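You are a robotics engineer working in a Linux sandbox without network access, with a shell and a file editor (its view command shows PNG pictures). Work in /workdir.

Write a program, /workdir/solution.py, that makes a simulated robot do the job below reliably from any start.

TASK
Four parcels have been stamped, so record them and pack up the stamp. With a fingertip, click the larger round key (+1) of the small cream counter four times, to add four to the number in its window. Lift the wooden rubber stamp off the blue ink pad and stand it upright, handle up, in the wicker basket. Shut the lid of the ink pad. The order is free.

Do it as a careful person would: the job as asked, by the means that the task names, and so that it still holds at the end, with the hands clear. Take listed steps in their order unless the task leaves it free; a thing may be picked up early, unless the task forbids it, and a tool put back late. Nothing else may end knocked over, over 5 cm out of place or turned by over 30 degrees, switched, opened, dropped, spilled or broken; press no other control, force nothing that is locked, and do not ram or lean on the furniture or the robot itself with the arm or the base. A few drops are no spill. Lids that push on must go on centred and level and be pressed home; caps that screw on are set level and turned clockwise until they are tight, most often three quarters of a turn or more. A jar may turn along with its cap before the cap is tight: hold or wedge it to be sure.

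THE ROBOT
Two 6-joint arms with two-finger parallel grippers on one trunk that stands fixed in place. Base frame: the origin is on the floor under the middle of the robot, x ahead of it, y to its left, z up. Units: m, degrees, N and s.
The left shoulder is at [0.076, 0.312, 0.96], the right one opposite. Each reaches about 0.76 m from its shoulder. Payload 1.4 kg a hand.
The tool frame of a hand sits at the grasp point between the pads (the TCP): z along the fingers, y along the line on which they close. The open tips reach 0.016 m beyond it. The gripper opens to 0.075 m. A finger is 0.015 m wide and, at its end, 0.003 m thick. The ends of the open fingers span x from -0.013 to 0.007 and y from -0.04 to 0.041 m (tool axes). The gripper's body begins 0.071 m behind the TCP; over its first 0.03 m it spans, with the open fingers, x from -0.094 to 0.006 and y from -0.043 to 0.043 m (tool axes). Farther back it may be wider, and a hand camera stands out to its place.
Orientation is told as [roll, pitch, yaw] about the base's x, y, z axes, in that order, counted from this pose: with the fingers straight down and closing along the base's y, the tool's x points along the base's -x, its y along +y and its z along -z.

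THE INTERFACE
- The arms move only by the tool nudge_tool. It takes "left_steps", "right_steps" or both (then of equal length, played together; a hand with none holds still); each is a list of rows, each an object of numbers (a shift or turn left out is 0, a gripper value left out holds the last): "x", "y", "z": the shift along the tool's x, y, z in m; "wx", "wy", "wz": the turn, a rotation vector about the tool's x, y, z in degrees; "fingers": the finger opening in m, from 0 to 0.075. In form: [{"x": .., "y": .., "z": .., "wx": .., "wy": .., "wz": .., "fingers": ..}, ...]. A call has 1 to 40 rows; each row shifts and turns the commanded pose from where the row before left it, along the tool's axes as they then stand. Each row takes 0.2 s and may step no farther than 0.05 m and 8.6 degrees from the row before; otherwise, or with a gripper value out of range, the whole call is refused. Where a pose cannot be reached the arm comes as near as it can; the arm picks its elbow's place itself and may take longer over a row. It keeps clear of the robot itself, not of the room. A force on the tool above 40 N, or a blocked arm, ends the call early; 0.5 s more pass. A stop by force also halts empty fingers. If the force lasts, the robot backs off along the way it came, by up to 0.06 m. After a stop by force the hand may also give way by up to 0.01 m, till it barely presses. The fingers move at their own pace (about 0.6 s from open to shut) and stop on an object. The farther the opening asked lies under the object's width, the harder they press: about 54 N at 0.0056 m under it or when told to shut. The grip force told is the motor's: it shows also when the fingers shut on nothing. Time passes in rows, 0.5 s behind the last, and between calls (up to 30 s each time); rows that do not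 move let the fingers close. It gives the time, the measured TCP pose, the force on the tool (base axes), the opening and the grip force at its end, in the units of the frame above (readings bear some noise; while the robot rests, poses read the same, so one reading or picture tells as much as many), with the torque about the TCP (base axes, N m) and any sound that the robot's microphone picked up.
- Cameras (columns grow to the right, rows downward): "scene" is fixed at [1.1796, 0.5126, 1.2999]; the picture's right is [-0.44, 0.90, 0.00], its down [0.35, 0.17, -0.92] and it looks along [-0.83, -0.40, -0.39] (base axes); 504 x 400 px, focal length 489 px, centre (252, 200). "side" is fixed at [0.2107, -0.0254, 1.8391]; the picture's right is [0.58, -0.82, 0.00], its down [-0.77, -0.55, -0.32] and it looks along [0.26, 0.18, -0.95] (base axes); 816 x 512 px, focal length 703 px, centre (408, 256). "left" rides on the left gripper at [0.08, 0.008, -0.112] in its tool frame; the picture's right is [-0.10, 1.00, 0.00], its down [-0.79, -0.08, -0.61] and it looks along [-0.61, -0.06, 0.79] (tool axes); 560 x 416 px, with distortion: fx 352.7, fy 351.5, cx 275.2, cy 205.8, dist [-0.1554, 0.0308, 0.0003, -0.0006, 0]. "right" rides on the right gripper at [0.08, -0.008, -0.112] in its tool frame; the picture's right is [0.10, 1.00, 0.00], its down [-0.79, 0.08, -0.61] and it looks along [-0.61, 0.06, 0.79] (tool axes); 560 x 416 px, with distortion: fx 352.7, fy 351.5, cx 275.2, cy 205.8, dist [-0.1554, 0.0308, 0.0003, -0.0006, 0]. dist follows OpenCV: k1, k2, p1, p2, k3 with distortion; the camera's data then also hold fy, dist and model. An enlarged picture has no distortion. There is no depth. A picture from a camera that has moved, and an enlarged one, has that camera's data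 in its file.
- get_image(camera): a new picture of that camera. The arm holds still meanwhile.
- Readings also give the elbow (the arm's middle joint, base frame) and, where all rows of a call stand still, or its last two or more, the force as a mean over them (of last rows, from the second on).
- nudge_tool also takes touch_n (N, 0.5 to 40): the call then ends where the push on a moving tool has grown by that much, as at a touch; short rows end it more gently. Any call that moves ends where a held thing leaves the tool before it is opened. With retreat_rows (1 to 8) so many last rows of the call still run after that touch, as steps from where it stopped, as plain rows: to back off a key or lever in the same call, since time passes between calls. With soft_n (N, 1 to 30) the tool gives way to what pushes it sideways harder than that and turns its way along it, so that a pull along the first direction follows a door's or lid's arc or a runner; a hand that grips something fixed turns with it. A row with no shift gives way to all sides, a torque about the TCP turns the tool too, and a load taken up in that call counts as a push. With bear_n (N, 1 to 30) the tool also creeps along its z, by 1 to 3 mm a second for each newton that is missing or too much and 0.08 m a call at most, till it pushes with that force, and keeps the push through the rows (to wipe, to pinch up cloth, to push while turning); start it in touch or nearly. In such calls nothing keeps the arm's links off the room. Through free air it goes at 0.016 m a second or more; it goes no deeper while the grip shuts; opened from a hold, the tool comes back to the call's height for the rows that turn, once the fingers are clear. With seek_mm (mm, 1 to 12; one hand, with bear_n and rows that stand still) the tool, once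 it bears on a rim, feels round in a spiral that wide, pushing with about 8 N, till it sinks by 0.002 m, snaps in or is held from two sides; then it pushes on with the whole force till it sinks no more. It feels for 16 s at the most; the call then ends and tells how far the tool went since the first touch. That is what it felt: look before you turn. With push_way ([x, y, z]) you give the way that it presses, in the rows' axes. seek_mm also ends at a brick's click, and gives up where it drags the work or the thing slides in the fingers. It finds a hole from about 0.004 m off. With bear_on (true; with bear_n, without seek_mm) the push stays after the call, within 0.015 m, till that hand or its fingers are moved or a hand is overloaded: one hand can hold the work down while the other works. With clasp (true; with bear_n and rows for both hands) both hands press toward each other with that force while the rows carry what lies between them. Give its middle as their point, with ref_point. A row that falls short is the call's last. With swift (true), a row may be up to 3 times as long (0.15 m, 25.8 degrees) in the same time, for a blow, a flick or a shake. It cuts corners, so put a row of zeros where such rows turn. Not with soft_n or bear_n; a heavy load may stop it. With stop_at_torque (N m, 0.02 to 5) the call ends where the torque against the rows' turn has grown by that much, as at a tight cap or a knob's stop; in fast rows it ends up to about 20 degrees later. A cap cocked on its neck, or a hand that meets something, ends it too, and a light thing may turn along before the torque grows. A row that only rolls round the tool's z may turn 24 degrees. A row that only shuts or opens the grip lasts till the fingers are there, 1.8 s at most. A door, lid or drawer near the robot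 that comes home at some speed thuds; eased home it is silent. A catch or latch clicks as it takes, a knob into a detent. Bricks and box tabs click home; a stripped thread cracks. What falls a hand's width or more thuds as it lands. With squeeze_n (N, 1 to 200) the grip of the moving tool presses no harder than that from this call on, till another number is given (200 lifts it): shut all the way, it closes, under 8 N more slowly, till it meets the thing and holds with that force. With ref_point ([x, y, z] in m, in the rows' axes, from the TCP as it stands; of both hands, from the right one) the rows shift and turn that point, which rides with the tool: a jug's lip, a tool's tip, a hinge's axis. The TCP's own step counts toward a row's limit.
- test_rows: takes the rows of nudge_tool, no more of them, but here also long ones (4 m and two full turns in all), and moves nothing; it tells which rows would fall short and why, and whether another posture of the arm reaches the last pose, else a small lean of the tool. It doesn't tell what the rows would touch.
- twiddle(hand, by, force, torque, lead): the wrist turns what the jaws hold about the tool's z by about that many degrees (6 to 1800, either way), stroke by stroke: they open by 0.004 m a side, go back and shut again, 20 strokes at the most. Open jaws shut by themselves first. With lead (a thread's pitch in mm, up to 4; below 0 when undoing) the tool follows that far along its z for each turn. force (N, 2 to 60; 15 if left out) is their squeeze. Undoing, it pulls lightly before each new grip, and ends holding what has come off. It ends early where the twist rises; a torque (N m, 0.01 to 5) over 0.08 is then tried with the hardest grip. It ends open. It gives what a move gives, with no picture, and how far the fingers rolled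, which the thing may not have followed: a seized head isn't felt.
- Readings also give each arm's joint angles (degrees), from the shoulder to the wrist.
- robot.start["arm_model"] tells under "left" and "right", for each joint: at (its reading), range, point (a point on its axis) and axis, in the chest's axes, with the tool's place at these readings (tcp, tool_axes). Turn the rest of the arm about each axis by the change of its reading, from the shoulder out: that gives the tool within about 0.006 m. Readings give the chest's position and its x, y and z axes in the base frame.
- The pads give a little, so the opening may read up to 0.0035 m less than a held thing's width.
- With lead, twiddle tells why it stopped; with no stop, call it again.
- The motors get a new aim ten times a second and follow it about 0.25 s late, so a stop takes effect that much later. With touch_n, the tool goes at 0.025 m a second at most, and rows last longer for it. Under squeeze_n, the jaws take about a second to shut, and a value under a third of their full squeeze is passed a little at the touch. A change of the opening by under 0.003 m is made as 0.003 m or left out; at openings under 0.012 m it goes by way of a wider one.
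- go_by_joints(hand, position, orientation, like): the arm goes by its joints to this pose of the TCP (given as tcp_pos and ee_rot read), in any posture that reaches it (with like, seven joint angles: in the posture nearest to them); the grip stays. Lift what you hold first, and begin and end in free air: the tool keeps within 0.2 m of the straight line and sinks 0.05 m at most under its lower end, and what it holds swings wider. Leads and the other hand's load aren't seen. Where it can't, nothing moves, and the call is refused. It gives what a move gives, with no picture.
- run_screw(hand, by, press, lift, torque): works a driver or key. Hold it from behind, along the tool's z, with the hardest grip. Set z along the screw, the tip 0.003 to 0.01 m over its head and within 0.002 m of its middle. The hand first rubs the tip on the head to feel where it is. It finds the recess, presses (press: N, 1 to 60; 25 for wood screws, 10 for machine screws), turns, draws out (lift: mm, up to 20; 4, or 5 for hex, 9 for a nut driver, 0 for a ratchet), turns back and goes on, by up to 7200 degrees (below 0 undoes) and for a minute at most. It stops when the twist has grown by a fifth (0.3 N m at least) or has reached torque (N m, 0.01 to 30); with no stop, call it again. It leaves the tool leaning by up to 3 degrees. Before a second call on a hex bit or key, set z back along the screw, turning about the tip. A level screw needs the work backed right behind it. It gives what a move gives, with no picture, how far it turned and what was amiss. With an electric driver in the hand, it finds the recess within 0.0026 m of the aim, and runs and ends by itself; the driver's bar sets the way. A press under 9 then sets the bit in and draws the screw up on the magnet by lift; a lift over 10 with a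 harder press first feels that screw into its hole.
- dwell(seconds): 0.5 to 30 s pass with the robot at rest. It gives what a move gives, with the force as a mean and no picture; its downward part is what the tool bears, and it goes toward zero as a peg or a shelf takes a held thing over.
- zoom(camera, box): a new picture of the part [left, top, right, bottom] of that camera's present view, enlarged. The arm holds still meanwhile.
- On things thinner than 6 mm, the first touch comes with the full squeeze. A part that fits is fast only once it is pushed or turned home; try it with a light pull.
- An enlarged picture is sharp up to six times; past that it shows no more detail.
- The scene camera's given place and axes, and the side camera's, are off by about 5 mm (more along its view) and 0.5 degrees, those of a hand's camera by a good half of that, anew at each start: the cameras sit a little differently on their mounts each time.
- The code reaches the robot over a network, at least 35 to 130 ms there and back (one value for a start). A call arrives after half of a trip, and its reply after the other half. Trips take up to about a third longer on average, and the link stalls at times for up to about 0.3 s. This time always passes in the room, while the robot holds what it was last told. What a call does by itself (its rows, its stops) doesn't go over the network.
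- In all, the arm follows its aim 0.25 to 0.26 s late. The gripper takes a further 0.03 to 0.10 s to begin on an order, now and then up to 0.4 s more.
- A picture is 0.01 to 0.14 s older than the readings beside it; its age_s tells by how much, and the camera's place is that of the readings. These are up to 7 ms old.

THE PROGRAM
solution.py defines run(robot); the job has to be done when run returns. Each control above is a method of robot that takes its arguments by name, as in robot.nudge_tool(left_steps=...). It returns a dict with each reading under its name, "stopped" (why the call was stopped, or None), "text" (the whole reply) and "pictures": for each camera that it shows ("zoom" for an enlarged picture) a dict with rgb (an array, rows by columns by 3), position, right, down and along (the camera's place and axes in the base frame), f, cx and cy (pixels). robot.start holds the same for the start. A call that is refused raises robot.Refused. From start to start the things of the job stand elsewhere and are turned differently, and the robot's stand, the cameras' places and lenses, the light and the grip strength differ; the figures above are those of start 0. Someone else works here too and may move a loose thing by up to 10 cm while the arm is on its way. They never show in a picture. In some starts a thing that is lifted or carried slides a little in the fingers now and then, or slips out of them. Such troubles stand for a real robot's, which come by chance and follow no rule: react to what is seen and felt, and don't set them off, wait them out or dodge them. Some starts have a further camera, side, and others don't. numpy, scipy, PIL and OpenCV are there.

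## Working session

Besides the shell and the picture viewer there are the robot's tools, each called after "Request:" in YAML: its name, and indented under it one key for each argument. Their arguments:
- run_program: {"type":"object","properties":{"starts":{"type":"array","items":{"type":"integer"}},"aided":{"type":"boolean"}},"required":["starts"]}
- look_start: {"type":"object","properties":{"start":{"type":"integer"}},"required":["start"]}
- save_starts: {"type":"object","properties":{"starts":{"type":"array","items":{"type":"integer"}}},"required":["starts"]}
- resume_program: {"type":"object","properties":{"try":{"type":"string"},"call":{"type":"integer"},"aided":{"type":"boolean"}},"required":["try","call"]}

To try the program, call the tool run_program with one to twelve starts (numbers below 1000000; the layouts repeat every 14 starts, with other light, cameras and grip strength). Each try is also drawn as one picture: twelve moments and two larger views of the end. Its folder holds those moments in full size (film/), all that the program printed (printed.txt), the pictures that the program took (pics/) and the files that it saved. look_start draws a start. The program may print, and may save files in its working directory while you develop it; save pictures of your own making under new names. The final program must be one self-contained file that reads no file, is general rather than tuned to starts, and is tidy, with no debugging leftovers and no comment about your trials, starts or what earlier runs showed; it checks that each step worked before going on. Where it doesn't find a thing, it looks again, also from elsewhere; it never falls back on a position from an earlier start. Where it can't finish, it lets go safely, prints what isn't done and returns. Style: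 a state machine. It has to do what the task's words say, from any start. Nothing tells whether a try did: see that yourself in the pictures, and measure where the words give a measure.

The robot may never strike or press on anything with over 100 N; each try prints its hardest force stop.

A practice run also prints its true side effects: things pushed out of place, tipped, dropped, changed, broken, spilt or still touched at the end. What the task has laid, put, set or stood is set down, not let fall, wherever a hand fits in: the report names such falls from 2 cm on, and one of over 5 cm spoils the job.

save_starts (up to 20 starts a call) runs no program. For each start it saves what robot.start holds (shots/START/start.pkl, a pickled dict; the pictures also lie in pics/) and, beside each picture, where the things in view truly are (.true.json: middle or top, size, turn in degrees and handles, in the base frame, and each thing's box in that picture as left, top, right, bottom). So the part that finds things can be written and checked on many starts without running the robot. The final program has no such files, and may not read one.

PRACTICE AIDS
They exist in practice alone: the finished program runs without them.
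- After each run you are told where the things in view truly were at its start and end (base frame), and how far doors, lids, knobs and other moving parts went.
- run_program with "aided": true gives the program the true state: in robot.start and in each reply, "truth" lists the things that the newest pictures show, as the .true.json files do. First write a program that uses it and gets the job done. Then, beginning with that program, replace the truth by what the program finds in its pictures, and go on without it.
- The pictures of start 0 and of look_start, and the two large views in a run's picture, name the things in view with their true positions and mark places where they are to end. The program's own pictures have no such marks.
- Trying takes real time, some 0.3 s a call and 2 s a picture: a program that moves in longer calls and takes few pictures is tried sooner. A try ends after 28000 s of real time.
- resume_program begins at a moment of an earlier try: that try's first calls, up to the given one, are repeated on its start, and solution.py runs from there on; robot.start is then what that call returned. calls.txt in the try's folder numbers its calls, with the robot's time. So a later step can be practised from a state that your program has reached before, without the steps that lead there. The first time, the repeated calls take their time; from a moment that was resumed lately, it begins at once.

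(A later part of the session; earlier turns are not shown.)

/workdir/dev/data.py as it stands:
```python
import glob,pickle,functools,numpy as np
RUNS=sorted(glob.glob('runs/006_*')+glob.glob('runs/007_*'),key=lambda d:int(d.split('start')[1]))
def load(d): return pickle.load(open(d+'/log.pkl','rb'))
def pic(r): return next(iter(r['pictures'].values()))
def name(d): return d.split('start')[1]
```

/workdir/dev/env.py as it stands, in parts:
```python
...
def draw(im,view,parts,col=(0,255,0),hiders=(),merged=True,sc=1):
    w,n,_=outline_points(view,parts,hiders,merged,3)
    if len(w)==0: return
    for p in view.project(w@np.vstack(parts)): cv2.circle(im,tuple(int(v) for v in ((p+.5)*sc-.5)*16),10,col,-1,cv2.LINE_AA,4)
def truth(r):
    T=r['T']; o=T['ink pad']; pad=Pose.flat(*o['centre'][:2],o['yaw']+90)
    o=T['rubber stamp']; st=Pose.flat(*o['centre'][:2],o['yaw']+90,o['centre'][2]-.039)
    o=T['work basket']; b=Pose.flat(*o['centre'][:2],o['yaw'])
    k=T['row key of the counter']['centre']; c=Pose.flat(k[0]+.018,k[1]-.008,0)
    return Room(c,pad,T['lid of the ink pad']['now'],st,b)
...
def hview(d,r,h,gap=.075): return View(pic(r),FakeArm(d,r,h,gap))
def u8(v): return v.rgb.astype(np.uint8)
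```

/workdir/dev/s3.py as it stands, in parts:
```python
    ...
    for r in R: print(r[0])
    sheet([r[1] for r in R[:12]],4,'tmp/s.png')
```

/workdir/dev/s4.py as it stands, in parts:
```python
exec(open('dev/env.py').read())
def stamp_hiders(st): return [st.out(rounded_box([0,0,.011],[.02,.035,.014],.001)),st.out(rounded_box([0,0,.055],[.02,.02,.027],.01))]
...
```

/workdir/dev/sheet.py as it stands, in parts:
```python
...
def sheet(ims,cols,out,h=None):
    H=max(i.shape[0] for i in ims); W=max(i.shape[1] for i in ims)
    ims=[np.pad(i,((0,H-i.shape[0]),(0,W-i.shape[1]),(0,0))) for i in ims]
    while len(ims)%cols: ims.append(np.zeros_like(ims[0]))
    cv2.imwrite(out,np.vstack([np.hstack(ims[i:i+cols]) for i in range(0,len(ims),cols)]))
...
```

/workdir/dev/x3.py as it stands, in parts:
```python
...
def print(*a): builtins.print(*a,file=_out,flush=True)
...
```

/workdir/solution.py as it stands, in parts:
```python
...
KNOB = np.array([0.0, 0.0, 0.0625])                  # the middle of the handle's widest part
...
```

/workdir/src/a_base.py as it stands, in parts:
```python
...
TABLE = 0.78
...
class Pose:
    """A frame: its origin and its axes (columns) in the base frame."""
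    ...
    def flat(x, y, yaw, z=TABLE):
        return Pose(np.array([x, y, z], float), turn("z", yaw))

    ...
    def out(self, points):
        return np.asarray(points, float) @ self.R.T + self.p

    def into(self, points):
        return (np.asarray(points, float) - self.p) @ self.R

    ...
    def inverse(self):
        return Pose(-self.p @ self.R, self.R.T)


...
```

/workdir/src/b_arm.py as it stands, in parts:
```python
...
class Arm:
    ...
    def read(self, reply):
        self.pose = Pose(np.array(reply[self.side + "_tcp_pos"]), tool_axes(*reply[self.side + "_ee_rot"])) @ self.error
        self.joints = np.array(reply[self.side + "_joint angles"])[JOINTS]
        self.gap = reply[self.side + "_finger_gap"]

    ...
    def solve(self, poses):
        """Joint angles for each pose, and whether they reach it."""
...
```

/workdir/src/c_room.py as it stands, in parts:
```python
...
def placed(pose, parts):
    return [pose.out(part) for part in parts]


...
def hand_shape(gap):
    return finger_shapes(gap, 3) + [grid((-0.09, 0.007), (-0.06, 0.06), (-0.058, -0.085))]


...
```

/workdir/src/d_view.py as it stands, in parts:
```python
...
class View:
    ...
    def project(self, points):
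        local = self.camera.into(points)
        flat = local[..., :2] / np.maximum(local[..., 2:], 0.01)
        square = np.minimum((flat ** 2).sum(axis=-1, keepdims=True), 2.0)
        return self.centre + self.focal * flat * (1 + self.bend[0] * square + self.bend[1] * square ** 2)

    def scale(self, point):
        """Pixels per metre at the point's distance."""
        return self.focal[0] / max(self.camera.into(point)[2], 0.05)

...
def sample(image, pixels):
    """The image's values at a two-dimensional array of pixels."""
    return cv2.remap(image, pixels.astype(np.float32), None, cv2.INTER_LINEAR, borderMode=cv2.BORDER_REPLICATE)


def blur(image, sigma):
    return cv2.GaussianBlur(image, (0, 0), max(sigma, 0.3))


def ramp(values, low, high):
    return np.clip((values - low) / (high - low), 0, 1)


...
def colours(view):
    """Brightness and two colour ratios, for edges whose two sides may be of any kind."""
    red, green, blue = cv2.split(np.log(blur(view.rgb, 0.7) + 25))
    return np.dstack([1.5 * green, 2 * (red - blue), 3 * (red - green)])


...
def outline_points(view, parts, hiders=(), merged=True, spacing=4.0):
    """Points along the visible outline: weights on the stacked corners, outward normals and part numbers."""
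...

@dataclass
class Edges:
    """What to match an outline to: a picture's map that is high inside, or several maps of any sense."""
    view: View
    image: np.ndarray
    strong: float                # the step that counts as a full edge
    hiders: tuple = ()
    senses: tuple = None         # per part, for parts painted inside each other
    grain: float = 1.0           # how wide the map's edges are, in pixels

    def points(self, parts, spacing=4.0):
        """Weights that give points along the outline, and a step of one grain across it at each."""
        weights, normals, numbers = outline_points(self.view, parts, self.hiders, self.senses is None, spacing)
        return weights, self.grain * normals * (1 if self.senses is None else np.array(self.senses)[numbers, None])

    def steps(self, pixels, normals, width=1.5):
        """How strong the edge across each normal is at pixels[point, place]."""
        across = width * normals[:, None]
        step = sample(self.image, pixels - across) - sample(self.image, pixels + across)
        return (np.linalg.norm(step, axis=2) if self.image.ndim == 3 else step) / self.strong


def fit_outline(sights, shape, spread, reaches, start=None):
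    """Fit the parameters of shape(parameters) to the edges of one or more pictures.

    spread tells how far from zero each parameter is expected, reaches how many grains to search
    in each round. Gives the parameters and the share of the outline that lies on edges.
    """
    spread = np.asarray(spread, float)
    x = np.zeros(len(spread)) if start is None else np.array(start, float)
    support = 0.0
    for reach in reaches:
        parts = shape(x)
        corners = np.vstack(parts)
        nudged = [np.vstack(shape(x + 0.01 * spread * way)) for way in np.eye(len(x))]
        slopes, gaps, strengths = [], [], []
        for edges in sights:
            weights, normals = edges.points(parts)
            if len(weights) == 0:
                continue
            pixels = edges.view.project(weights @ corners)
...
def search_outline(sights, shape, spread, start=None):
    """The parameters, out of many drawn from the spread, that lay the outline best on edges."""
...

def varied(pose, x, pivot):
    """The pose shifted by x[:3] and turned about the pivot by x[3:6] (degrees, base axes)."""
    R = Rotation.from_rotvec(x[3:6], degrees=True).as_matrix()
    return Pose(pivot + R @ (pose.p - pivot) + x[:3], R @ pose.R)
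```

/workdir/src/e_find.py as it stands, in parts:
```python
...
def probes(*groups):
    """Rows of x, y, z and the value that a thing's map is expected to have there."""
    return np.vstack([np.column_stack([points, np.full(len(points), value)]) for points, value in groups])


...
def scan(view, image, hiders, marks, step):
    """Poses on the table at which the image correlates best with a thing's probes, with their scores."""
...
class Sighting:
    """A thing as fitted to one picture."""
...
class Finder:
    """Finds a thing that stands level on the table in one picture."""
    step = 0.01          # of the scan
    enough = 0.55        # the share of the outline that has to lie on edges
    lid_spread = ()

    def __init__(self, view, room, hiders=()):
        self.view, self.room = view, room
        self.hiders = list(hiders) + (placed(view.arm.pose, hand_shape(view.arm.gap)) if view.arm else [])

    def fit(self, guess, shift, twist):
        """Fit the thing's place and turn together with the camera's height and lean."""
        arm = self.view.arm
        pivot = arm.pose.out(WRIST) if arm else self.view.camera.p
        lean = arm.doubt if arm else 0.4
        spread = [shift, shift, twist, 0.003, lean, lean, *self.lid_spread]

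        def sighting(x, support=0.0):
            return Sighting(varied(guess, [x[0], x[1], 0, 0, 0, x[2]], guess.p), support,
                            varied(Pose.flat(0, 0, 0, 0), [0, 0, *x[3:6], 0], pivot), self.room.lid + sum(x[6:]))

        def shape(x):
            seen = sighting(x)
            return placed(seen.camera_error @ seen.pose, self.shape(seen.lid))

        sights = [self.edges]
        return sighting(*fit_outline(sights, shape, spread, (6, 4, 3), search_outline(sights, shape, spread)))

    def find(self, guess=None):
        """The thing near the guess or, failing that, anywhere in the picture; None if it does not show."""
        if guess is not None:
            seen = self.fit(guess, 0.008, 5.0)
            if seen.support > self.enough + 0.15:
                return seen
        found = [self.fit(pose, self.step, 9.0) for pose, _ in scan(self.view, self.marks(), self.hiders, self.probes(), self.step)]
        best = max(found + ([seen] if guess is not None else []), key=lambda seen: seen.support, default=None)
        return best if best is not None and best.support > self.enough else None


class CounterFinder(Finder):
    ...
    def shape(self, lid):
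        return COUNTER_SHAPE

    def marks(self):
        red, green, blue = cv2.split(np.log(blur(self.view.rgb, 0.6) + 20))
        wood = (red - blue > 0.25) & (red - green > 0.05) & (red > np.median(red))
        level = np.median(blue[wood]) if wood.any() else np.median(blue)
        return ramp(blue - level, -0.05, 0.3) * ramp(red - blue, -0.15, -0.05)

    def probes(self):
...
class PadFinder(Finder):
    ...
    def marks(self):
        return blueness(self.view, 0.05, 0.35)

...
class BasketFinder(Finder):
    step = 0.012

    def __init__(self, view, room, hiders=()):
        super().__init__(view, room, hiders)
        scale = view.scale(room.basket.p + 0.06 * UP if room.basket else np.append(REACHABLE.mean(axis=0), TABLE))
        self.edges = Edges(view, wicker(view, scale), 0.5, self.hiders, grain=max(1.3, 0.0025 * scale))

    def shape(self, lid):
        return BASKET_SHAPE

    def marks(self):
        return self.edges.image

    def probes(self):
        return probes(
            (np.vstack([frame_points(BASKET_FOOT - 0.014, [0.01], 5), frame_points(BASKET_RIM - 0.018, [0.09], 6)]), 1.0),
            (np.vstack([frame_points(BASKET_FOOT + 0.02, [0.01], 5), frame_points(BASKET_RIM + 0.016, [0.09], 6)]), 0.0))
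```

```bash
cd /workdir && cat > dev/s5.py <<'EOF'
exec(open('dev/env.py').read())
ims=[]
for d in [r for r in RUNS if name(r) in('5','8','10','11')]:
    L=dict(load(d)); t='keyopen'
    v=hview(d,L[t],'left',.075); R=truth(L[t]); f=CounterFinder(v,R)
    c=scan(v,f.marks(),f.hiders,f.probes(),f.step)
    for p,sc in c[:2]:
        s=f.fit(p,f.step,9.); s2=f.fit(p,.012,9.)
        print(name(d),(p.p-R.counter.p)*1000,p.yaw,round(sc,2),'->',round(s.support,2),round(s2.support,2),(s2.pose.p-R.counter.p)*1000,Rotation.from_matrix(s2.camera_error.R).as_rotvec(degrees=True))
    s=f.find(); im=lab(u8(v),name(d),2); draw(im,v,placed(s.camera_error@s.pose,f.shape(0)),merged=False,sc=2); ims.append(im[:400,300:800])
sheet(ims,4,'tmp/s.png')
EOF
export OMP_NUM_THREADS=1 OPENBLAS_NUM_THREADS=1; time python3 dev/s5.py
```

```text
5 [12. -6.  0.] 0.0 0.88 -> 0.58 0.81 [ 2.87 -2.34  0.  ] [-0.29 -2.09  0.  ]
5 [16. -6.  0.] 180.0 0.73 -> 0.54 0.53 [13.28 -5.39  0.  ] [ 0.73 -0.74  0.  ]
8 [-12.   2.   0.] 0.0 0.74 -> 0.69 0.76 [-3.37  4.44  0.  ] [-1.11  1.37  0.  ]
8 [-20. -14.   0.] 89.99999999999999 0.64 -> 0.3 0.33 [-16.93   5.87   0.  ] [ 2.27 -0.19  0.  ]
10 [ 16. -10.   0.] 0.0 0.86 -> 0.56 0.53 [11.24 -7.73  0.  ] [-0.42 -0.64  0.  ]
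10 [  4. -26.   0.] 89.99999999999999 0.66 -> 0.35 0.36 [  6.02 -21.69   0.  ] [ 0.2 -0.4  0. ]
11 [-6.  0.  0.] 0.0 0.78 -> 0.78 0.8 [-0.54  0.57  0.  ] [0.06 1.21 0.  ]
11 [-14.  -8.   0.] -45.000000000000014 0.63 -> 0.2 0.27 [-13.07  -7.87   0.  ] [ 0.08 -0.19  0.  ]
real	0m5.541s
user	0m5.354s
sys	0m0.477s
```

```bash
cd /workdir && python3 - <<'EOF'
s=open('src/e_find.py').read()
a=s.index("        def sighting(x, support=0.0):"); b=s.index("        def shape(x):")
s=s[:a]+'''        def sighting(x, support=0.0):
            error = varied(Pose.flat(0, 0, 0, 0), [0, 0, *x[3:6], 0], pivot)
            eye, aim = error.into([self.view.camera.p, guess.p + [x[0], x[1], self.middle]])
            place = eye + (aim - eye) * (TABLE + self.middle - eye[2]) / (aim - eye)[2]
            return Sighting(Pose.flat(*place[:2], guess.yaw + x[2]), support, error, self.room.lid + sum(x[6:]))

'''+s[b:]
s=s.replace("""    lid_spread = ()
""","""    middle = 0.02        # the height about which it shows
    lid_spread = ()
""",1).replace("""    step = 0.012
""","""    step, middle = 0.012, 0.07
""").replace("(6, 4, 3), search","(7, 5, 4, 3), search").replace("lean = arm.doubt if arm else 0.4","lean = 3.0 if arm else 0.4").replace("self.fit(guess, 0.008, 5.0)","self.fit(guess, 0.012, 5.0)").replace("self.fit(pose, self.step, 9.0)","self.fit(pose, 1.5 * self.step, 9.0)")
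open('src/e_find.py','w').write(s)
s=open('dev/s3.py').read()
s=s.replace("s=f.find()","s=f.find(varied(T,np.r_[np.random.default_rng(len(d)+int(name(d))).normal(size=2)*.007,0,0,0,3],T.p) if t in('over','placed') else None)")
open('dev/s3.py','w').write(s)
EOF
export OMP_NUM_THREADS=1 OPENBLAS_NUM_THREADS=1; time python3 dev/s3.py
```

```text
0  keyo:   2  -0 0.96 | stam:   2  -0 0.93 | surv:   8  -1 0.81 | over:   4   2 0.88 | plac:   5   0 0.89
1  keyo:   1   0 0.92 | stam:   9  -2 0.99 | surv:  12  -2 0.83 | over:   7  -2 0.85 | plac:   8  -3 0.92
2  keyo:   3   1 0.91 | stam:   2  -1 0.99 | surv:   7  -1 0.73 | over:   7  -0 0.95 | plac:   7  -0 0.88
4  keyo:   3   1 0.96 | stam:  15   0 0.99 | surv:  21   1 0.73 | over: MISS         | plac:  21   1 0.74
5  keyo:   5  -2 0.89 | stam:   8  -3 0.97 | surv:  18  -4 0.87 | over:   6  -3 0.91 | plac:   4  -4 0.84
6  keyo:   4  -0 0.90 | stam:   5   0 0.98 | surv: MISS         | over:   2   4 0.90 | plac:  24   1 0.65
7  keyo:   4   1 0.94 | stam:   1  -2 0.98 | surv: MISS         | over:   8   2 0.79 | plac:   4   0 0.73
8  keyo:   8   3 0.92 | stam:   5   0 0.99 | surv:   6   3 0.73 | over:   8   4 0.76 | plac:  11   6 0.74
9  keyo:   7  -1 0.95 | stam:  10   1 0.98 | surv:  11 -90 0.74 | over:   8   4 0.77 | plac:   7   3 0.70
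10 keyo:   5   0 0.84 | stam:   6  -2 0.90 | surv:  19  -4 0.81 | over:  17   1 0.89 | plac:  16  -1 0.88
11 keyo:   6  -2 0.93 | stam:   4   3 0.93 | surv: MISS         | over:   6   2 0.82 | plac:   9   3 0.83
12 keyo:   3  -1 0.93 | stam:   5   3 0.98 | surv: MISS         | over:   6   3 0.60 | plac:   4   4 0.73
13 keyo:   2  -2 0.90 | stam:   3  -2 0.98 | surv:  16  -1 0.89 | over:  10  -1 0.93 | plac:   7  -1 0.76
17 keyo:   3   4 0.94 | stam:   5   9 0.96 | surv:  27   8 0.77 | over:   3   7 0.90 | plac:   2   8 0.90
real	0m14.659s
user	0m23.981s
sys	0m0.770s
```

```bash
cd /workdir && cat > dev/s6.py <<'EOF'
exec(open('dev/env.py').read())
from multiprocessing import Pool
cv2.setNumThreads(1)
def smooth_wood(view,scale):
    light=blur(np.log(view.rgb[...,1]+20),.0003*scale)
    disc=cv2.getStructuringElement(cv2.MORPH_ELLIPSE,(2*int(.002*scale)+3,)*2)
    closed=cv2.morphologyEx(light,cv2.MORPH_CLOSE,disc); opened=cv2.morphologyEx(light,cv2.MORPH_OPEN,disc)
    rough=cv2.morphologyEx(closed-opened,cv2.MORPH_CLOSE,disc)
    return ramp(blur(rough,1),.25,.05)
def job(d):
    L=dict(load(d)); ims=[]
    for t,gap in(('over',.03),('placed',.055)):
        v=hview(d,L[t],'right',gap); R=truth(L[t]); sc=v.scale(R.stamp.out(KNOB*.5))
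        m=smooth_wood(v,sc)
        ims+=[lab(u8(v),name(d))[:300,130:430],lab(np.dstack([m*255]*3).astype(np.uint8),'')[:300,130:430]]
    return ims
if __name__=='__main__':
    with Pool(2) as p: R=p.map(job,RUNS[:8])
    sheet(sum(R,[]),8,'tmp/s.png')
EOF
export OMP_NUM_THREADS=1 OPENBLAS_NUM_THREADS=1; time python3 dev/s6.py
```

```text
real	0m2.058s
user	0m1.884s
sys	0m0.674s
```

View /workdir/tmp/s.png

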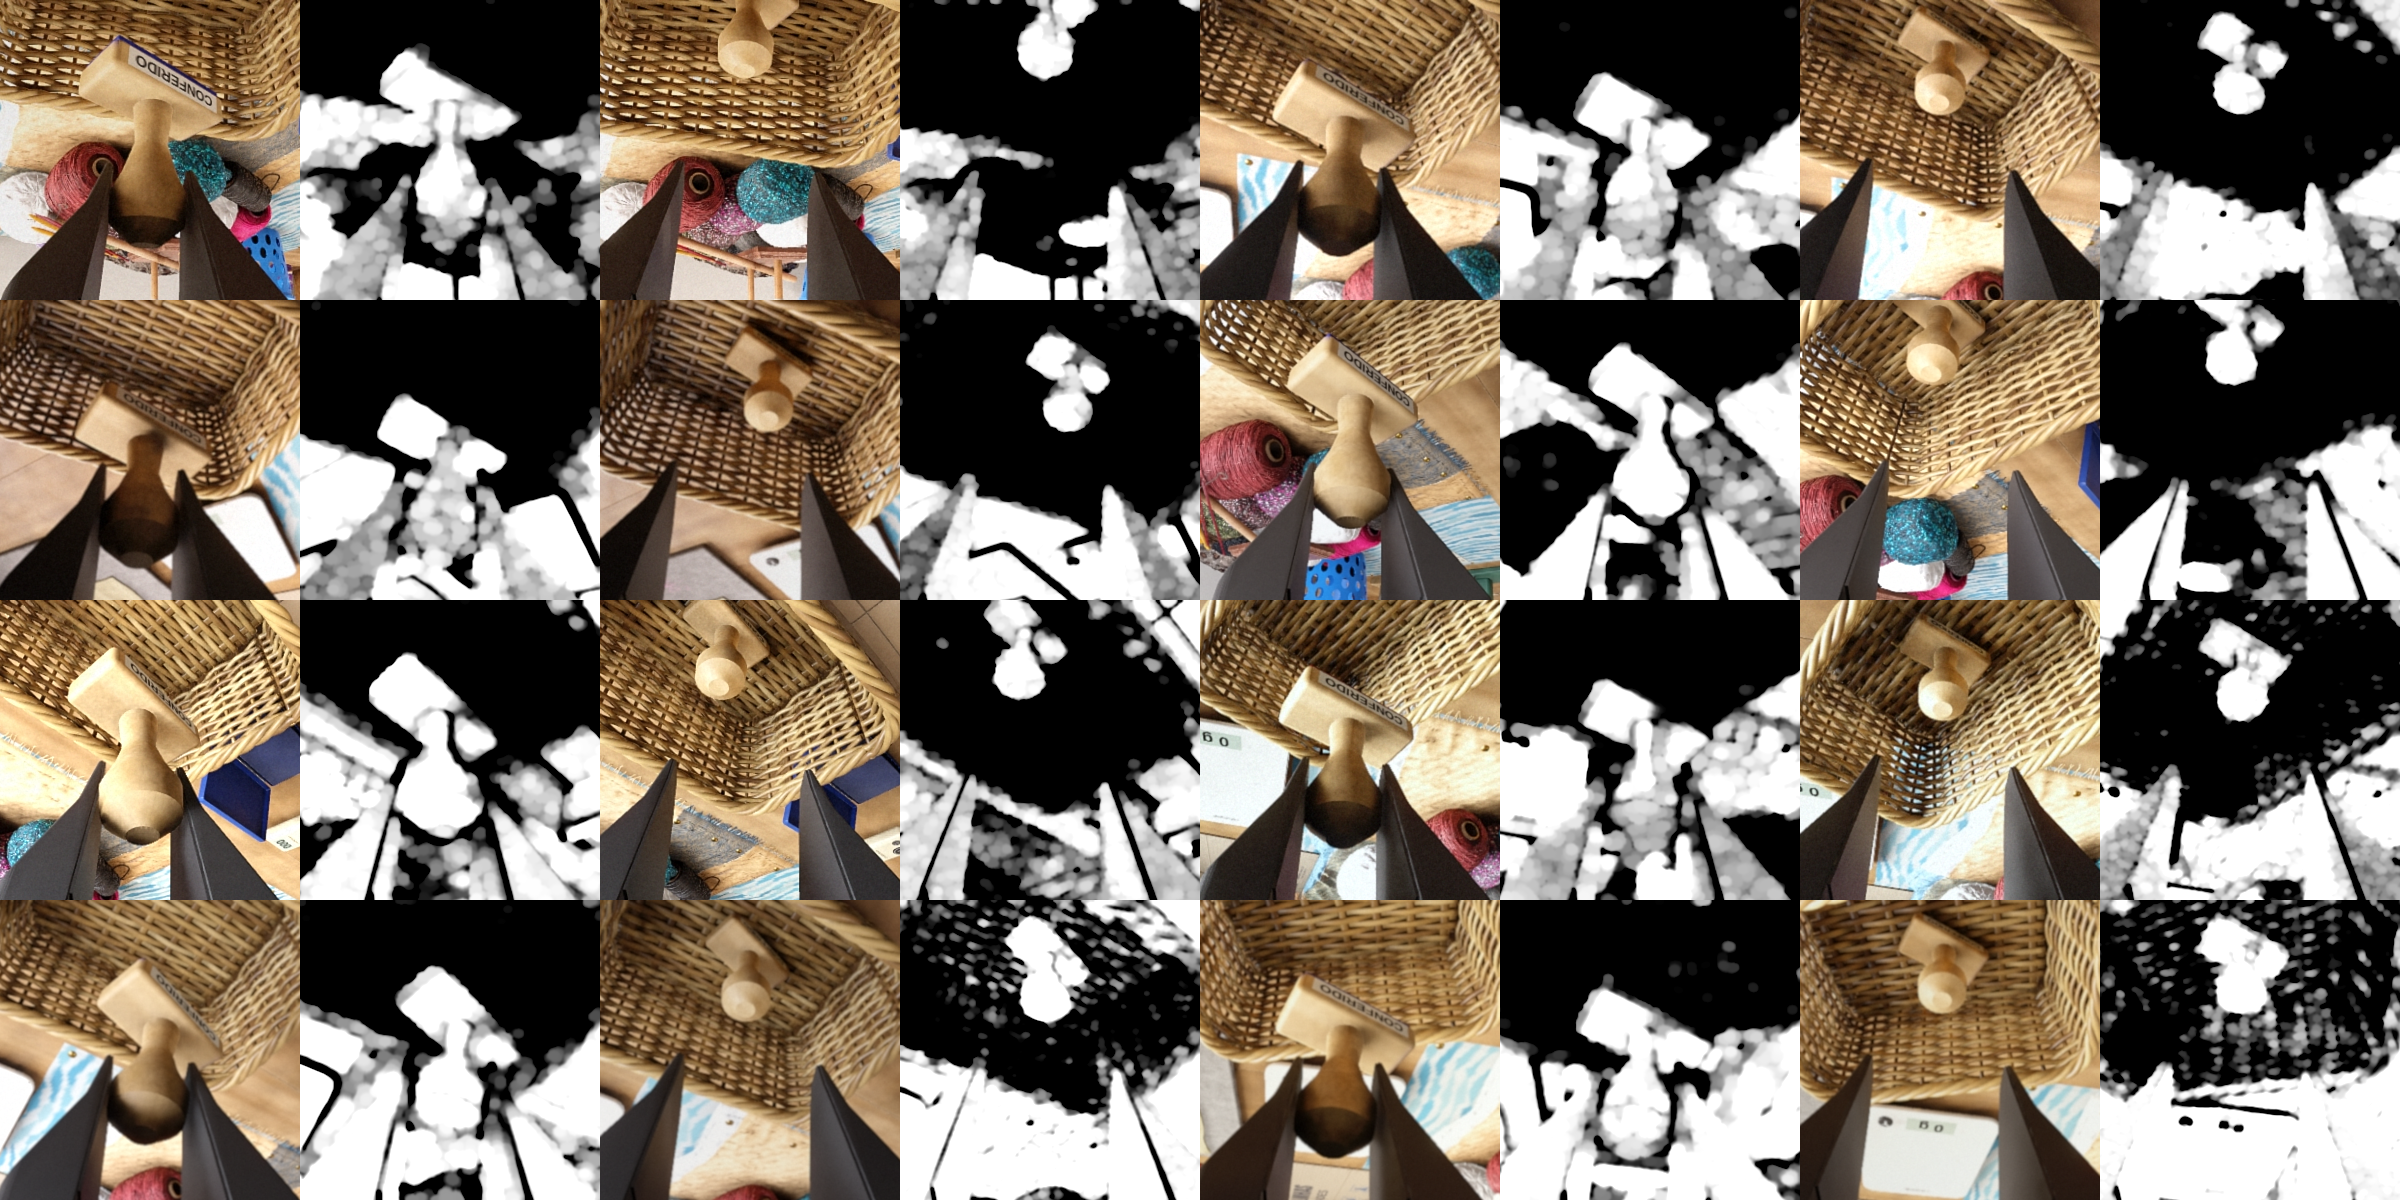

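```bash
cd /workdir && cat > dev/s7.py <<'EOF'
exec(open('dev/env.py').read())
from multiprocessing import Pool
cv2.setNumThreads(1)
class SmoothEdges(Edges):
    def steps(self,pixels,normals,width=1.5):
        across=width*normals[:,None]
        out,inside,deeper=(sample(self.image,pixels-k*across) for k in(-1,1,2.5))
        return (np.linalg.norm(inside-out,axis=2)-K*np.linalg.norm(inside-deeper,axis=2))/self.strong
K=float(sys.argv[1]); STR=float(sys.argv[2])
def job(d):
    L=dict(load(d)); ims=[]; out=[]; rng=np.random.default_rng(1)
    for t,gap in(('stampfar',.075),('stampat',.075),('gripped',.03),('lifted',.03),('high',.03),('over',.03),('placed',.055)):
        v=hview(d,L[t],'right',gap); R=truth(L[t]); H=placed(v.arm.pose,hand_shape(gap))
        e=SmoothEdges(v,colours(v),STR,H); k=R.stamp.out(KNOB); res=[]
        for j in range(3):
            g=varied(R.stamp,rng.normal(size=6)*[.003,.003,.002,3,3,5] if j<2 else [.02,.02,0,0,0,50],k); sp=[.005,.005,.004,5,5,8]
            sh=lambda x:placed(varied(g,x,k),STAMP_SHAPE)
            x,s=fit_outline([e],sh,sp,(7,5,4,3),search_outline([e],sh,sp)); res.append((varied(g,x,k),s))
        out.append(f"{res[0][1]:.2f} {res[1][1]:.2f} {np.linalg.norm(res[0][0].p-res[1][0].p)*1000:2.0f} /{res[2][1]:.2f}")
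        if t in('lifted','high','over','placed'):
            im=lab(u8(v),name(d)); draw(im,v,placed(res[0][0],STAMP_SHAPE),hiders=H); ims.append(im[:300,130:430])
    return f'{name(d):3}'+' | '.join(out),ims
if __name__=='__main__':
    with Pool(2) as p: R=p.map(job,RUNS)
    for r in R: print(r[0])
    sheet(sum([r[1] for r in R[:8]],[]),8,'tmp/s.png')
EOF
export OMP_NUM_THREADS=1 OPENBLAS_NUM_THREADS=1; time python3 dev/s7.py 1.0 0.15
```

```text
0  0.82 0.85  1 /0.31 | 0.68 0.86  1 /0.44 | 0.76 0.58  3 /0.36 | 0.62 0.70  1 /0.43 | 0.71 0.69  2 /0.36 | 0.75 0.83  3 /0.39 | 0.86 0.94  3 /0.56
1  0.56 0.89  6 /0.43 | 0.87 0.88  0 /0.32 | 0.77 0.79  7 /0.30 | 0.75 0.76  1 /0.28 | 0.79 0.75  1 /0.30 | 0.74 0.78  1 /0.38 | 0.84 0.85  1 /0.56
2  0.97 0.97  0 /0.54 | 0.89 0.88  0 /0.42 | 0.48 0.73 23 /0.34 | 0.78 0.76  1 /0.32 | 0.72 0.57 13 /0.31 | 0.66 0.72  3 /0.46 | 0.76 0.83  5 /0.38
4  0.45 0.41  4 /0.30 | 0.62 0.64  2 /0.27 | 0.53 0.76  5 /0.25 | 0.64 0.60  7 /0.16 | 0.57 0.63  3 /0.23 | 0.56 0.59  5 /0.35 | 0.54 0.51  6 /0.48
5  0.47 0.47  4 /0.24 | 0.87 0.68  4 /0.27 | 0.66 0.55  8 /0.29 | 0.73 0.80  1 /0.30 | 0.67 0.80  2 /0.32 | 0.59 0.60 10 /0.30 | 0.75 0.69  7 /0.56
6  0.98 0.53  7 /0.44 | 0.86 0.87  0 /0.30 | 0.71 0.69  9 /0.40 | 0.69 0.75  2 /0.27 | 0.70 0.68  2 /0.31 | 0.74 0.40  7 /0.37 | 0.66 0.75  2 /0.43
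7  0.91 0.97  7 /0.36 | 0.87 0.89  8 /0.37 | 0.70 0.73  3 /0.27 | 0.65 0.85 23 /0.33 | 0.87 0.82  1 /0.26 | 0.53 0.80  7 /0.39 | 0.82 0.87  2 /0.47
8  0.97 0.97  0 /0.31 | 0.85 0.84  0 /0.31 | 0.52 0.72 28 /0.35 | 0.83 0.86  1 /0.24 | 0.91 0.73  9 /0.37 | 0.52 0.77  2 /0.30 | 0.88 0.85  1 /0.34
9  0.97 0.96  1 /0.27 | 0.86 0.89  6 /0.39 | 0.54 0.70 29 /0.41 | 0.50 0.78 16 /0.45 | 0.87 0.70  1 /0.42 | 0.82 0.76  1 /0.38 | 0.88 0.86  1 /0.41
10 0.95 0.95  1 /0.27 | 0.84 0.87  0 /0.28 | 0.42 0.77 20 /0.33 | 0.69 0.81  2 /0.28 | 0.75 0.65  1 /0.33 | 0.67 0.66  2 /0.35 | 0.92 0.90  3 /0.46
11 0.89 0.91  1 /0.28 | 0.80 0.83  0 /0.34 | 0.72 0.74  4 /0.47 | 0.70 0.81  1 /0.34 | 0.76 0.74  0 /0.35 | 0.79 0.79  1 /0.40 | 0.63 0.71  6 /0.40
12 0.98 0.88  1 /0.34 | 0.99 0.93  0 /0.31 | 0.76 0.82  9 /0.34 | 0.62 0.85  1 /0.37 | 0.79 0.70  1 /0.22 | 0.58 0.64  2 /0.42 | 0.62 0.67  1 /0.47
13 0.71 0.98  6 /0.38 | 0.86 0.86  0 /0.32 | 0.53 0.81 33 /0.31 | 0.71 0.74  3 /0.42 | 0.83 0.47 21 /0.37 | 0.69 0.77  1 /0.36 | 0.80 0.86  8 /0.51
17 0.93 0.93  1 /0.34 | 0.89 0.92  0 /0.37 | 0.61 0.61  7 /0.46 | 0.58 0.64  1 /0.39 | 0.72 0.69  2 /0.43 | 0.51 0.68  2 /0.35 | 0.69 0.71  7 /0.47
real	0m26.273s
user	0m44.082s
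sys	0m2.984s
```

View /workdir/tmp/s.png

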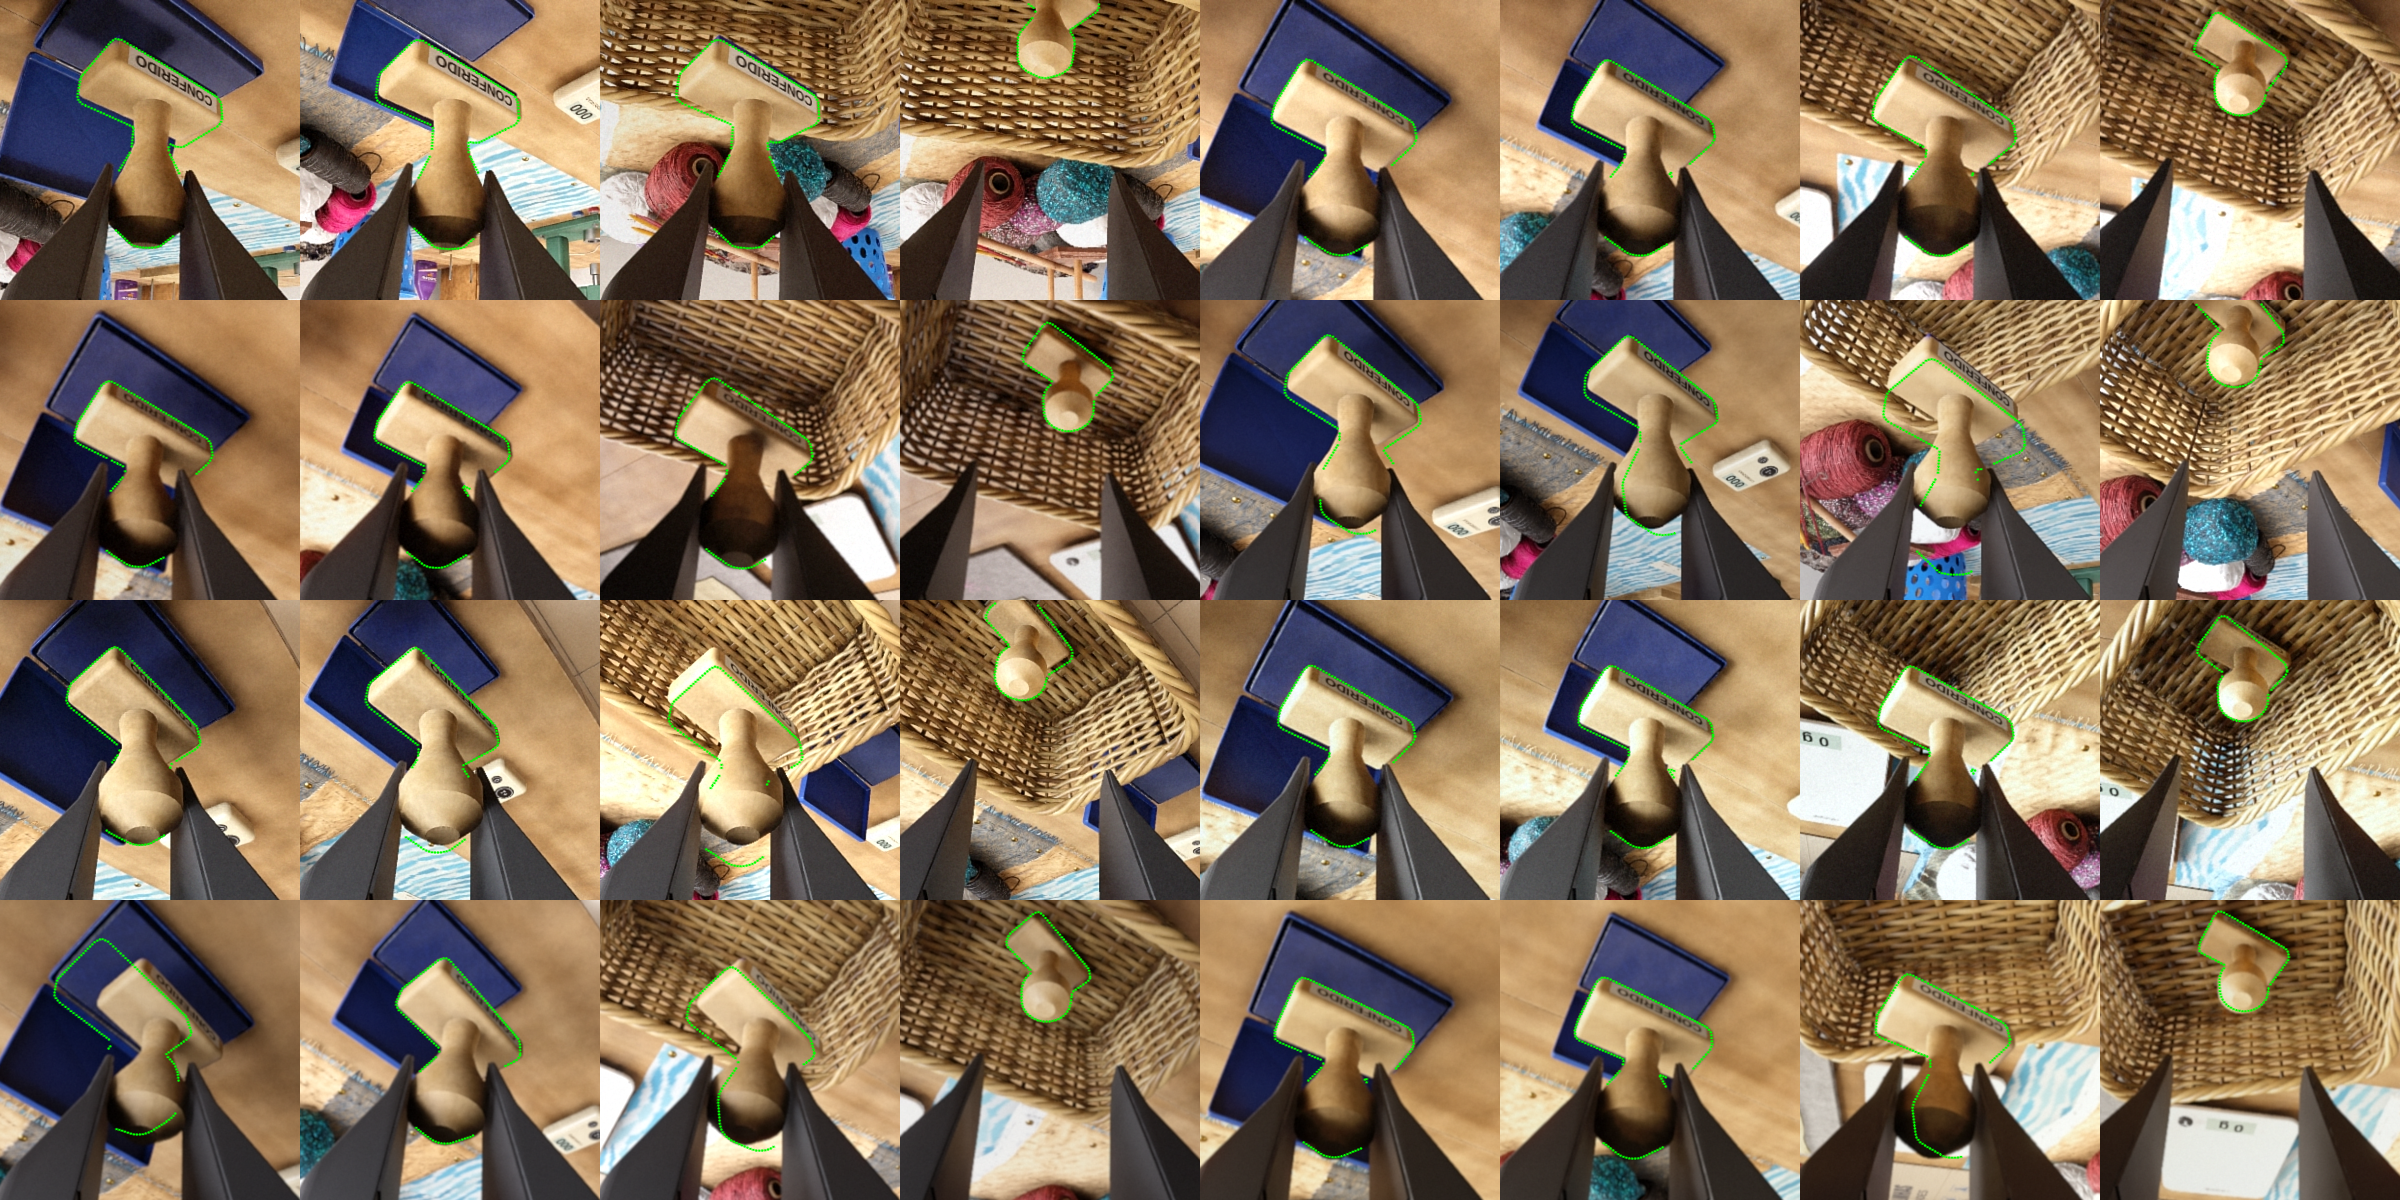

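```bash
cd /workdir && cp src/d_view.py tmp/d_view_old.py && python3 - <<'EOF'
s=open('src/d_view.py').read()
a=s.index('@dataclass\nclass Edges'); b=s.index('def varied')
s=s[:a]+'''@dataclass
class Edges:
    """Matches outlines to a map of a picture that is higher inside them than outside."""
    view: View
    image: np.ndarray
    strong: float                # the step that counts as a full edge
    hiders: list = ()
    senses: tuple = None         # per part, for parts painted inside each other
    grain: float = 1.0           # how wide the map's edges are, in pixels

    def steps(self, pixels, across):
        """How strong the edge is at pixels[point, place]."""
        return (sample(self.image, pixels - across[:, None]) - sample(self.image, pixels + across[:, None])) / self.strong

    def outline(self, shape, x, spread, spacing):
        """Pixels along the outline of shape(x), a grain's step across it at each, and how the parameters move them."""
        parts = shape(x)
        weights, normals, numbers = outline_points(self.view, parts, self.hiders, self.senses is None, spacing)
        normals = self.grain * normals * (1 if self.senses is None else np.array(self.senses)[numbers, None])
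        pixels = self.view.project(weights @ np.vstack(parts))
        moves = [self.view.project(weights @ np.vstack(shape(x + way))) - pixels for way in np.diag(spread) / 100]
        return pixels, normals, 100 * np.stack(moves, axis=1)

    def search(self, shape, spread):
        """The parameters, out of many drawn from the spread, that lay the outline best on edges."""
        pixels, normals, moves = self.outline(shape, 0 * spread, spread, 6.0)
        if len(pixels) < 8:
            return 0 * spread
        random = np.random.default_rng(0)
        best, wander = np.zeros((40, len(spread))), np.linalg.norm(moves, axis=(1, 2)).mean() / self.grain
        for share in (1.0, 0.4, 0.2, 0.1, 0.05):
            tries = np.vstack([best, np.repeat(best, 40, axis=0) + share * random.normal(size=(1600, len(spread)))])
            steps = self.steps(pixels[:, None] + tries @ moves, max(1.5, share * wander / 6) * normals)
            best = tries[np.argsort(0.004 * (tries ** 2).sum(axis=1) - np.clip(steps, -0.3, 1).mean(axis=0))[:40]]
        return best[0] * spread

    def fit(self, shape, spread):
        """Fit the parameters of shape(parameters), which are expected within about the spread from zero.

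        Gives the parameters and the share of the outline that then lies on edges.
        """
        spread = np.asarray(spread, float)
        x = self.search(shape, spread)
        for reach in (7, 5, 4, 3):
            pixels, normals, moves = self.outline(shape, x, spread, 4.0)
            if len(pixels) < 12:
                return x, 0.0
            places = np.arange(-reach, reach + 0.1, 0.5)
            steps = self.steps(pixels[:, None] + places[:, None] * normals[:, None], 1.5 * normals)
            steps = ndimage.gaussian_filter1d(steps, 1.5, axis=1, mode="nearest")
            best = (np.tanh(steps / 3) * (1 - 0.5 * (places / reach) ** 2)).argmax(axis=1)
            peaks = steps[np.arange(len(best)), best]
            near = (np.maximum(steps - 0.6 * peaks[:, None], 0) + 1e-9) * (np.abs(places - places[best, None]) <= 2.5)
            gaps, strengths = near @ places / near.sum(axis=1), np.clip(peaks, 0, 1)
            slopes = (moves * normals[:, None]).sum(axis=2) / self.grain ** 2
            change = np.zeros(len(x))
            for tolerance in np.maximum(reach * np.array([0.7, 0.4, 0.25, 0.2]), 0.8):
                trust = 0.2 * strengths ** 2 / (1 + ((gaps - slopes @ change) / tolerance) ** 2) ** 2 / tolerance ** 2
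                change = np.linalg.solve(slopes.T @ (slopes * trust[:, None]) + np.eye(len(x)),
                                         slopes.T @ (trust * gaps) - x / spread)
            x = x + change * spread
        return x, np.mean(strengths * (np.abs(gaps - slopes @ change) < 1.6))


class SmoothEdges(Edges):
    """Matches the outline of a smooth thing before any background."""

    def steps(self, pixels, across):
        outside, inside, deeper = (sample(self.image, pixels - k * across[:, None]) for k in (-1, 1, 2.5))
        return (np.linalg.norm(inside - outside, axis=2) - np.linalg.norm(inside - deeper, axis=2)) / self.strong


'''+s[b:]
open('src/d_view.py','w').write(s)
s=open('src/e_find.py').read()
s=s.replace('''        sights = [self.edges]
        return sighting(*fit_outline(sights, shape, spread, (7, 5, 4, 3), search_outline(sights, shape, spread)))
''','''        return sighting(*self.edges.fit(shape, spread))
''')
open('src/e_find.py','w').write(s)
s=open('dev/s7.py').read()
a=s.index('class SmoothEdges'); b=s.index('K=float')
s=s[:a]+s[b:]
s=s.replace("x,s=fit_outline([e],sh,sp,(7,5,4,3),search_outline([e],sh,sp))","x,s=e.fit(sh,sp)")
s=s.replace("    for t,gap in((","    v=hview(d,L['stampfar'],'right'); s=PadFinder(v,truth(L['stampfar'])).find(truth(L['stampfar']).pad); D=s.camera_error@s.pose@truth(L['stampfar']).pad.inverse(); err=v.arm.pose.inverse()@D.inverse()@v.arm.pose\n    for t,gap in((")
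s=s.replace("R=truth(L[t]); H=","v.arm.pose=v.arm.pose@err; v.camera=v.arm.pose@v.arm.mount; R=truth(L[t]); H=")
open('dev/s7.py','w').write(s)
EOF
export OMP_NUM_THREADS=1 OPENBLAS_NUM_THREADS=1; time python3 dev/s7.py 1.0 0.15; python3 dev/s3.py
```

```text
0  0.95 0.92  1 /0.39 | 0.84 0.85  1 /0.42 | 0.83 0.64  2 /0.37 | 0.69 0.74  0 /0.35 | 0.67 0.61  2 /0.47 | 0.72 0.82  1 /0.37 | 0.96 0.94  1 /0.42
1  0.98 0.98  1 /0.42 | 0.88 0.88  0 /0.40 | 0.81 0.69  2 /0.31 | 0.74 0.79  1 /0.32 | 0.77 0.75  8 /0.31 | 0.75 0.78  0 /0.40 | 0.76 0.76  1 /0.48
2  0.97 0.97  1 /0.49 | 0.89 0.89  0 /0.32 | 0.85 0.79  2 /0.35 | 0.78 0.78  1 /0.43 | 0.72 0.70  2 /0.38 | 0.63 0.69  3 /0.54 | 0.84 0.86  0 /0.51
4  1.00 1.00  1 /0.31 | 0.86 0.86  0 /0.40 | 0.72 0.66  8 /0.44 | 0.62 0.84  0 /0.46 | 0.79 0.74  1 /0.35 | 0.49 0.61 12 /0.41 | 0.64 0.67  1 /0.47
5  1.00 1.00  1 /0.41 | 0.87 0.87  0 /0.37 | 0.83 0.82  4 /0.32 | 0.73 0.75  1 /0.41 | 0.77 0.81  1 /0.33 | 0.86 0.67  3 /0.46 | 0.80 0.83  1 /0.52
6  0.97 0.96  1 /0.37 | 0.88 0.88  0 /0.46 | 0.81 0.78  2 /0.38 | 0.73 0.85  2 /0.27 | 0.84 0.66  3 /0.40 | 0.74 0.72  0 /0.33 | 0.74 0.83  1 /0.54
7  0.96 0.96  1 /0.29 | 0.90 0.90  0 /0.30 | 0.85 0.84  1 /0.27 | 0.83 0.86  0 /0.34 | 0.89 0.82  1 /0.27 | 0.73 0.84  2 /0.35 | 0.83 0.83  1 /0.48
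8  0.97 0.97  1 /0.40 | 0.84 0.85  0 /0.30 | 0.86 0.76  2 /0.37 | 0.86 0.85  1 /0.25 | 0.93 0.79  1 /0.37 | 0.59 0.75  6 /0.48 | 0.46 0.93 26 /0.49
9  0.99 0.93  0 /0.32 | 0.89 0.89  0 /0.37 | 0.79 0.58  7 /0.37 | 0.81 0.78  4 /0.35 | 0.72 0.72  2 /0.33 | 0.79 0.82  1 /0.30 | 0.81 0.72  7 /0.43
10 0.95 0.94  1 /0.27 | 0.85 0.86  0 /0.35 | 0.65 0.77  2 /0.47 | 0.60 0.82  2 /0.43 | 0.74 0.69  1 /0.45 | 0.69 0.71  1 /0.41 | 0.92 0.83  6 /0.50
11 0.96 0.95  1 /0.35 | 0.86 0.83  1 /0.42 | 0.71 0.79  7 /0.36 | 0.80 0.82  0 /0.39 | 0.81 0.77  0 /0.44 | 0.81 0.72  1 /0.43 | 0.70 0.79  5 /0.56
12 0.99 0.92  1 /0.34 | 0.93 0.93  0 /0.38 | 0.77 0.87  1 /0.37 | 0.87 0.87  0 /0.30 | 0.83 0.74  2 /0.39 | 0.61 0.64  0 /0.45 | 0.82 0.77  1 /0.38
13 0.96 0.97  0 /0.34 | 0.87 0.87  0 /0.43 | 0.68 0.85  1 /0.25 | 0.69 0.73  2 /0.43 | 0.83 0.72  3 /0.45 | 0.71 0.83  1 /0.44 | 0.84 0.84  0 /0.50
17 0.88 0.88  1 /0.34 | 0.91 0.92  0 /0.36 | 0.79 0.80  7 /0.38 | 0.71 0.73  1 /0.39 | 0.76 0.69  1 /0.40 | 0.71 0.76  3 /0.41 | 0.92 0.93  0 /0.47
0  keyo:   3  -0 0.96 | stam:   3  -0 0.93 | surv:   7  -1 0.82 | over:   2   2 0.88 | plac:   6  -0 0.89
1  keyo:   2   0 0.92 | stam:   9  -2 0.99 | surv:  12  -2 0.81 | over:   7  -3 0.85 | plac:   8  -4 0.91
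2  keyo:   3   1 0.91 | stam:   2  -1 0.99 | surv:  12  -1 0.75 | over:   8  -0 0.95 | plac:   7  -0 0.88
4  keyo:   3   1 0.96 | stam:  15   0 0.98 | surv:  23   1 0.76 | over: MISS         | plac:  23   2 0.78
5  keyo:   6  -2 0.88 | stam:   8  -3 0.97 | surv:  20  -4 0.84 | over:   6  -3 0.93 | plac:   4  -4 0.86
6  keyo:   4  -0 0.90 | stam:   5   0 0.98 | surv:  15   2 0.63 | over:   0   4 0.89 | plac:  27   1 0.69
7  keyo:   4   1 0.94 | stam:   1  -1 0.98 | surv:  35  -0 0.68 | over:   7   2 0.79 | plac:  12  -1 0.80
8  keyo:  10   3 0.93 | stam:   4   0 0.99 | surv:   6   3 0.76 | over:   8   4 0.76 | plac:  11   6 0.76
9  keyo:   7  -1 0.95 | stam:  10   1 0.98 | surv:  18   3 0.82 | over:   6   5 0.77 | plac:   8   3 0.71
10 keyo:   4  -0 0.95 | stam:   6  -2 0.90 | surv:  20  -3 0.82 | over:  16   1 0.91 | plac:  16  -1 0.88
11 keyo:   6  -2 0.93 | stam:   4   3 0.93 | surv: MISS         | over:   6   2 0.82 | plac:  16   3 0.84
12 keyo:   3  -1 0.93 | stam:   5   3 0.98 | surv: MISS         | over:  12   4 0.74 | plac:   7   5 0.78
13 keyo:   2  -2 0.90 | stam:   3  -2 0.98 | surv:  14  -1 0.90 | over:  10  -1 0.94 | plac:   6  -2 0.77
17 keyo:   3   4 0.94 | stam:   5   8 0.96 | surv:  28   8 0.78 | over:   4   7 0.90 | plac:   2   8 0.90
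real	0m31.047s
user	0m53.129s
sys	0m2.449s
```

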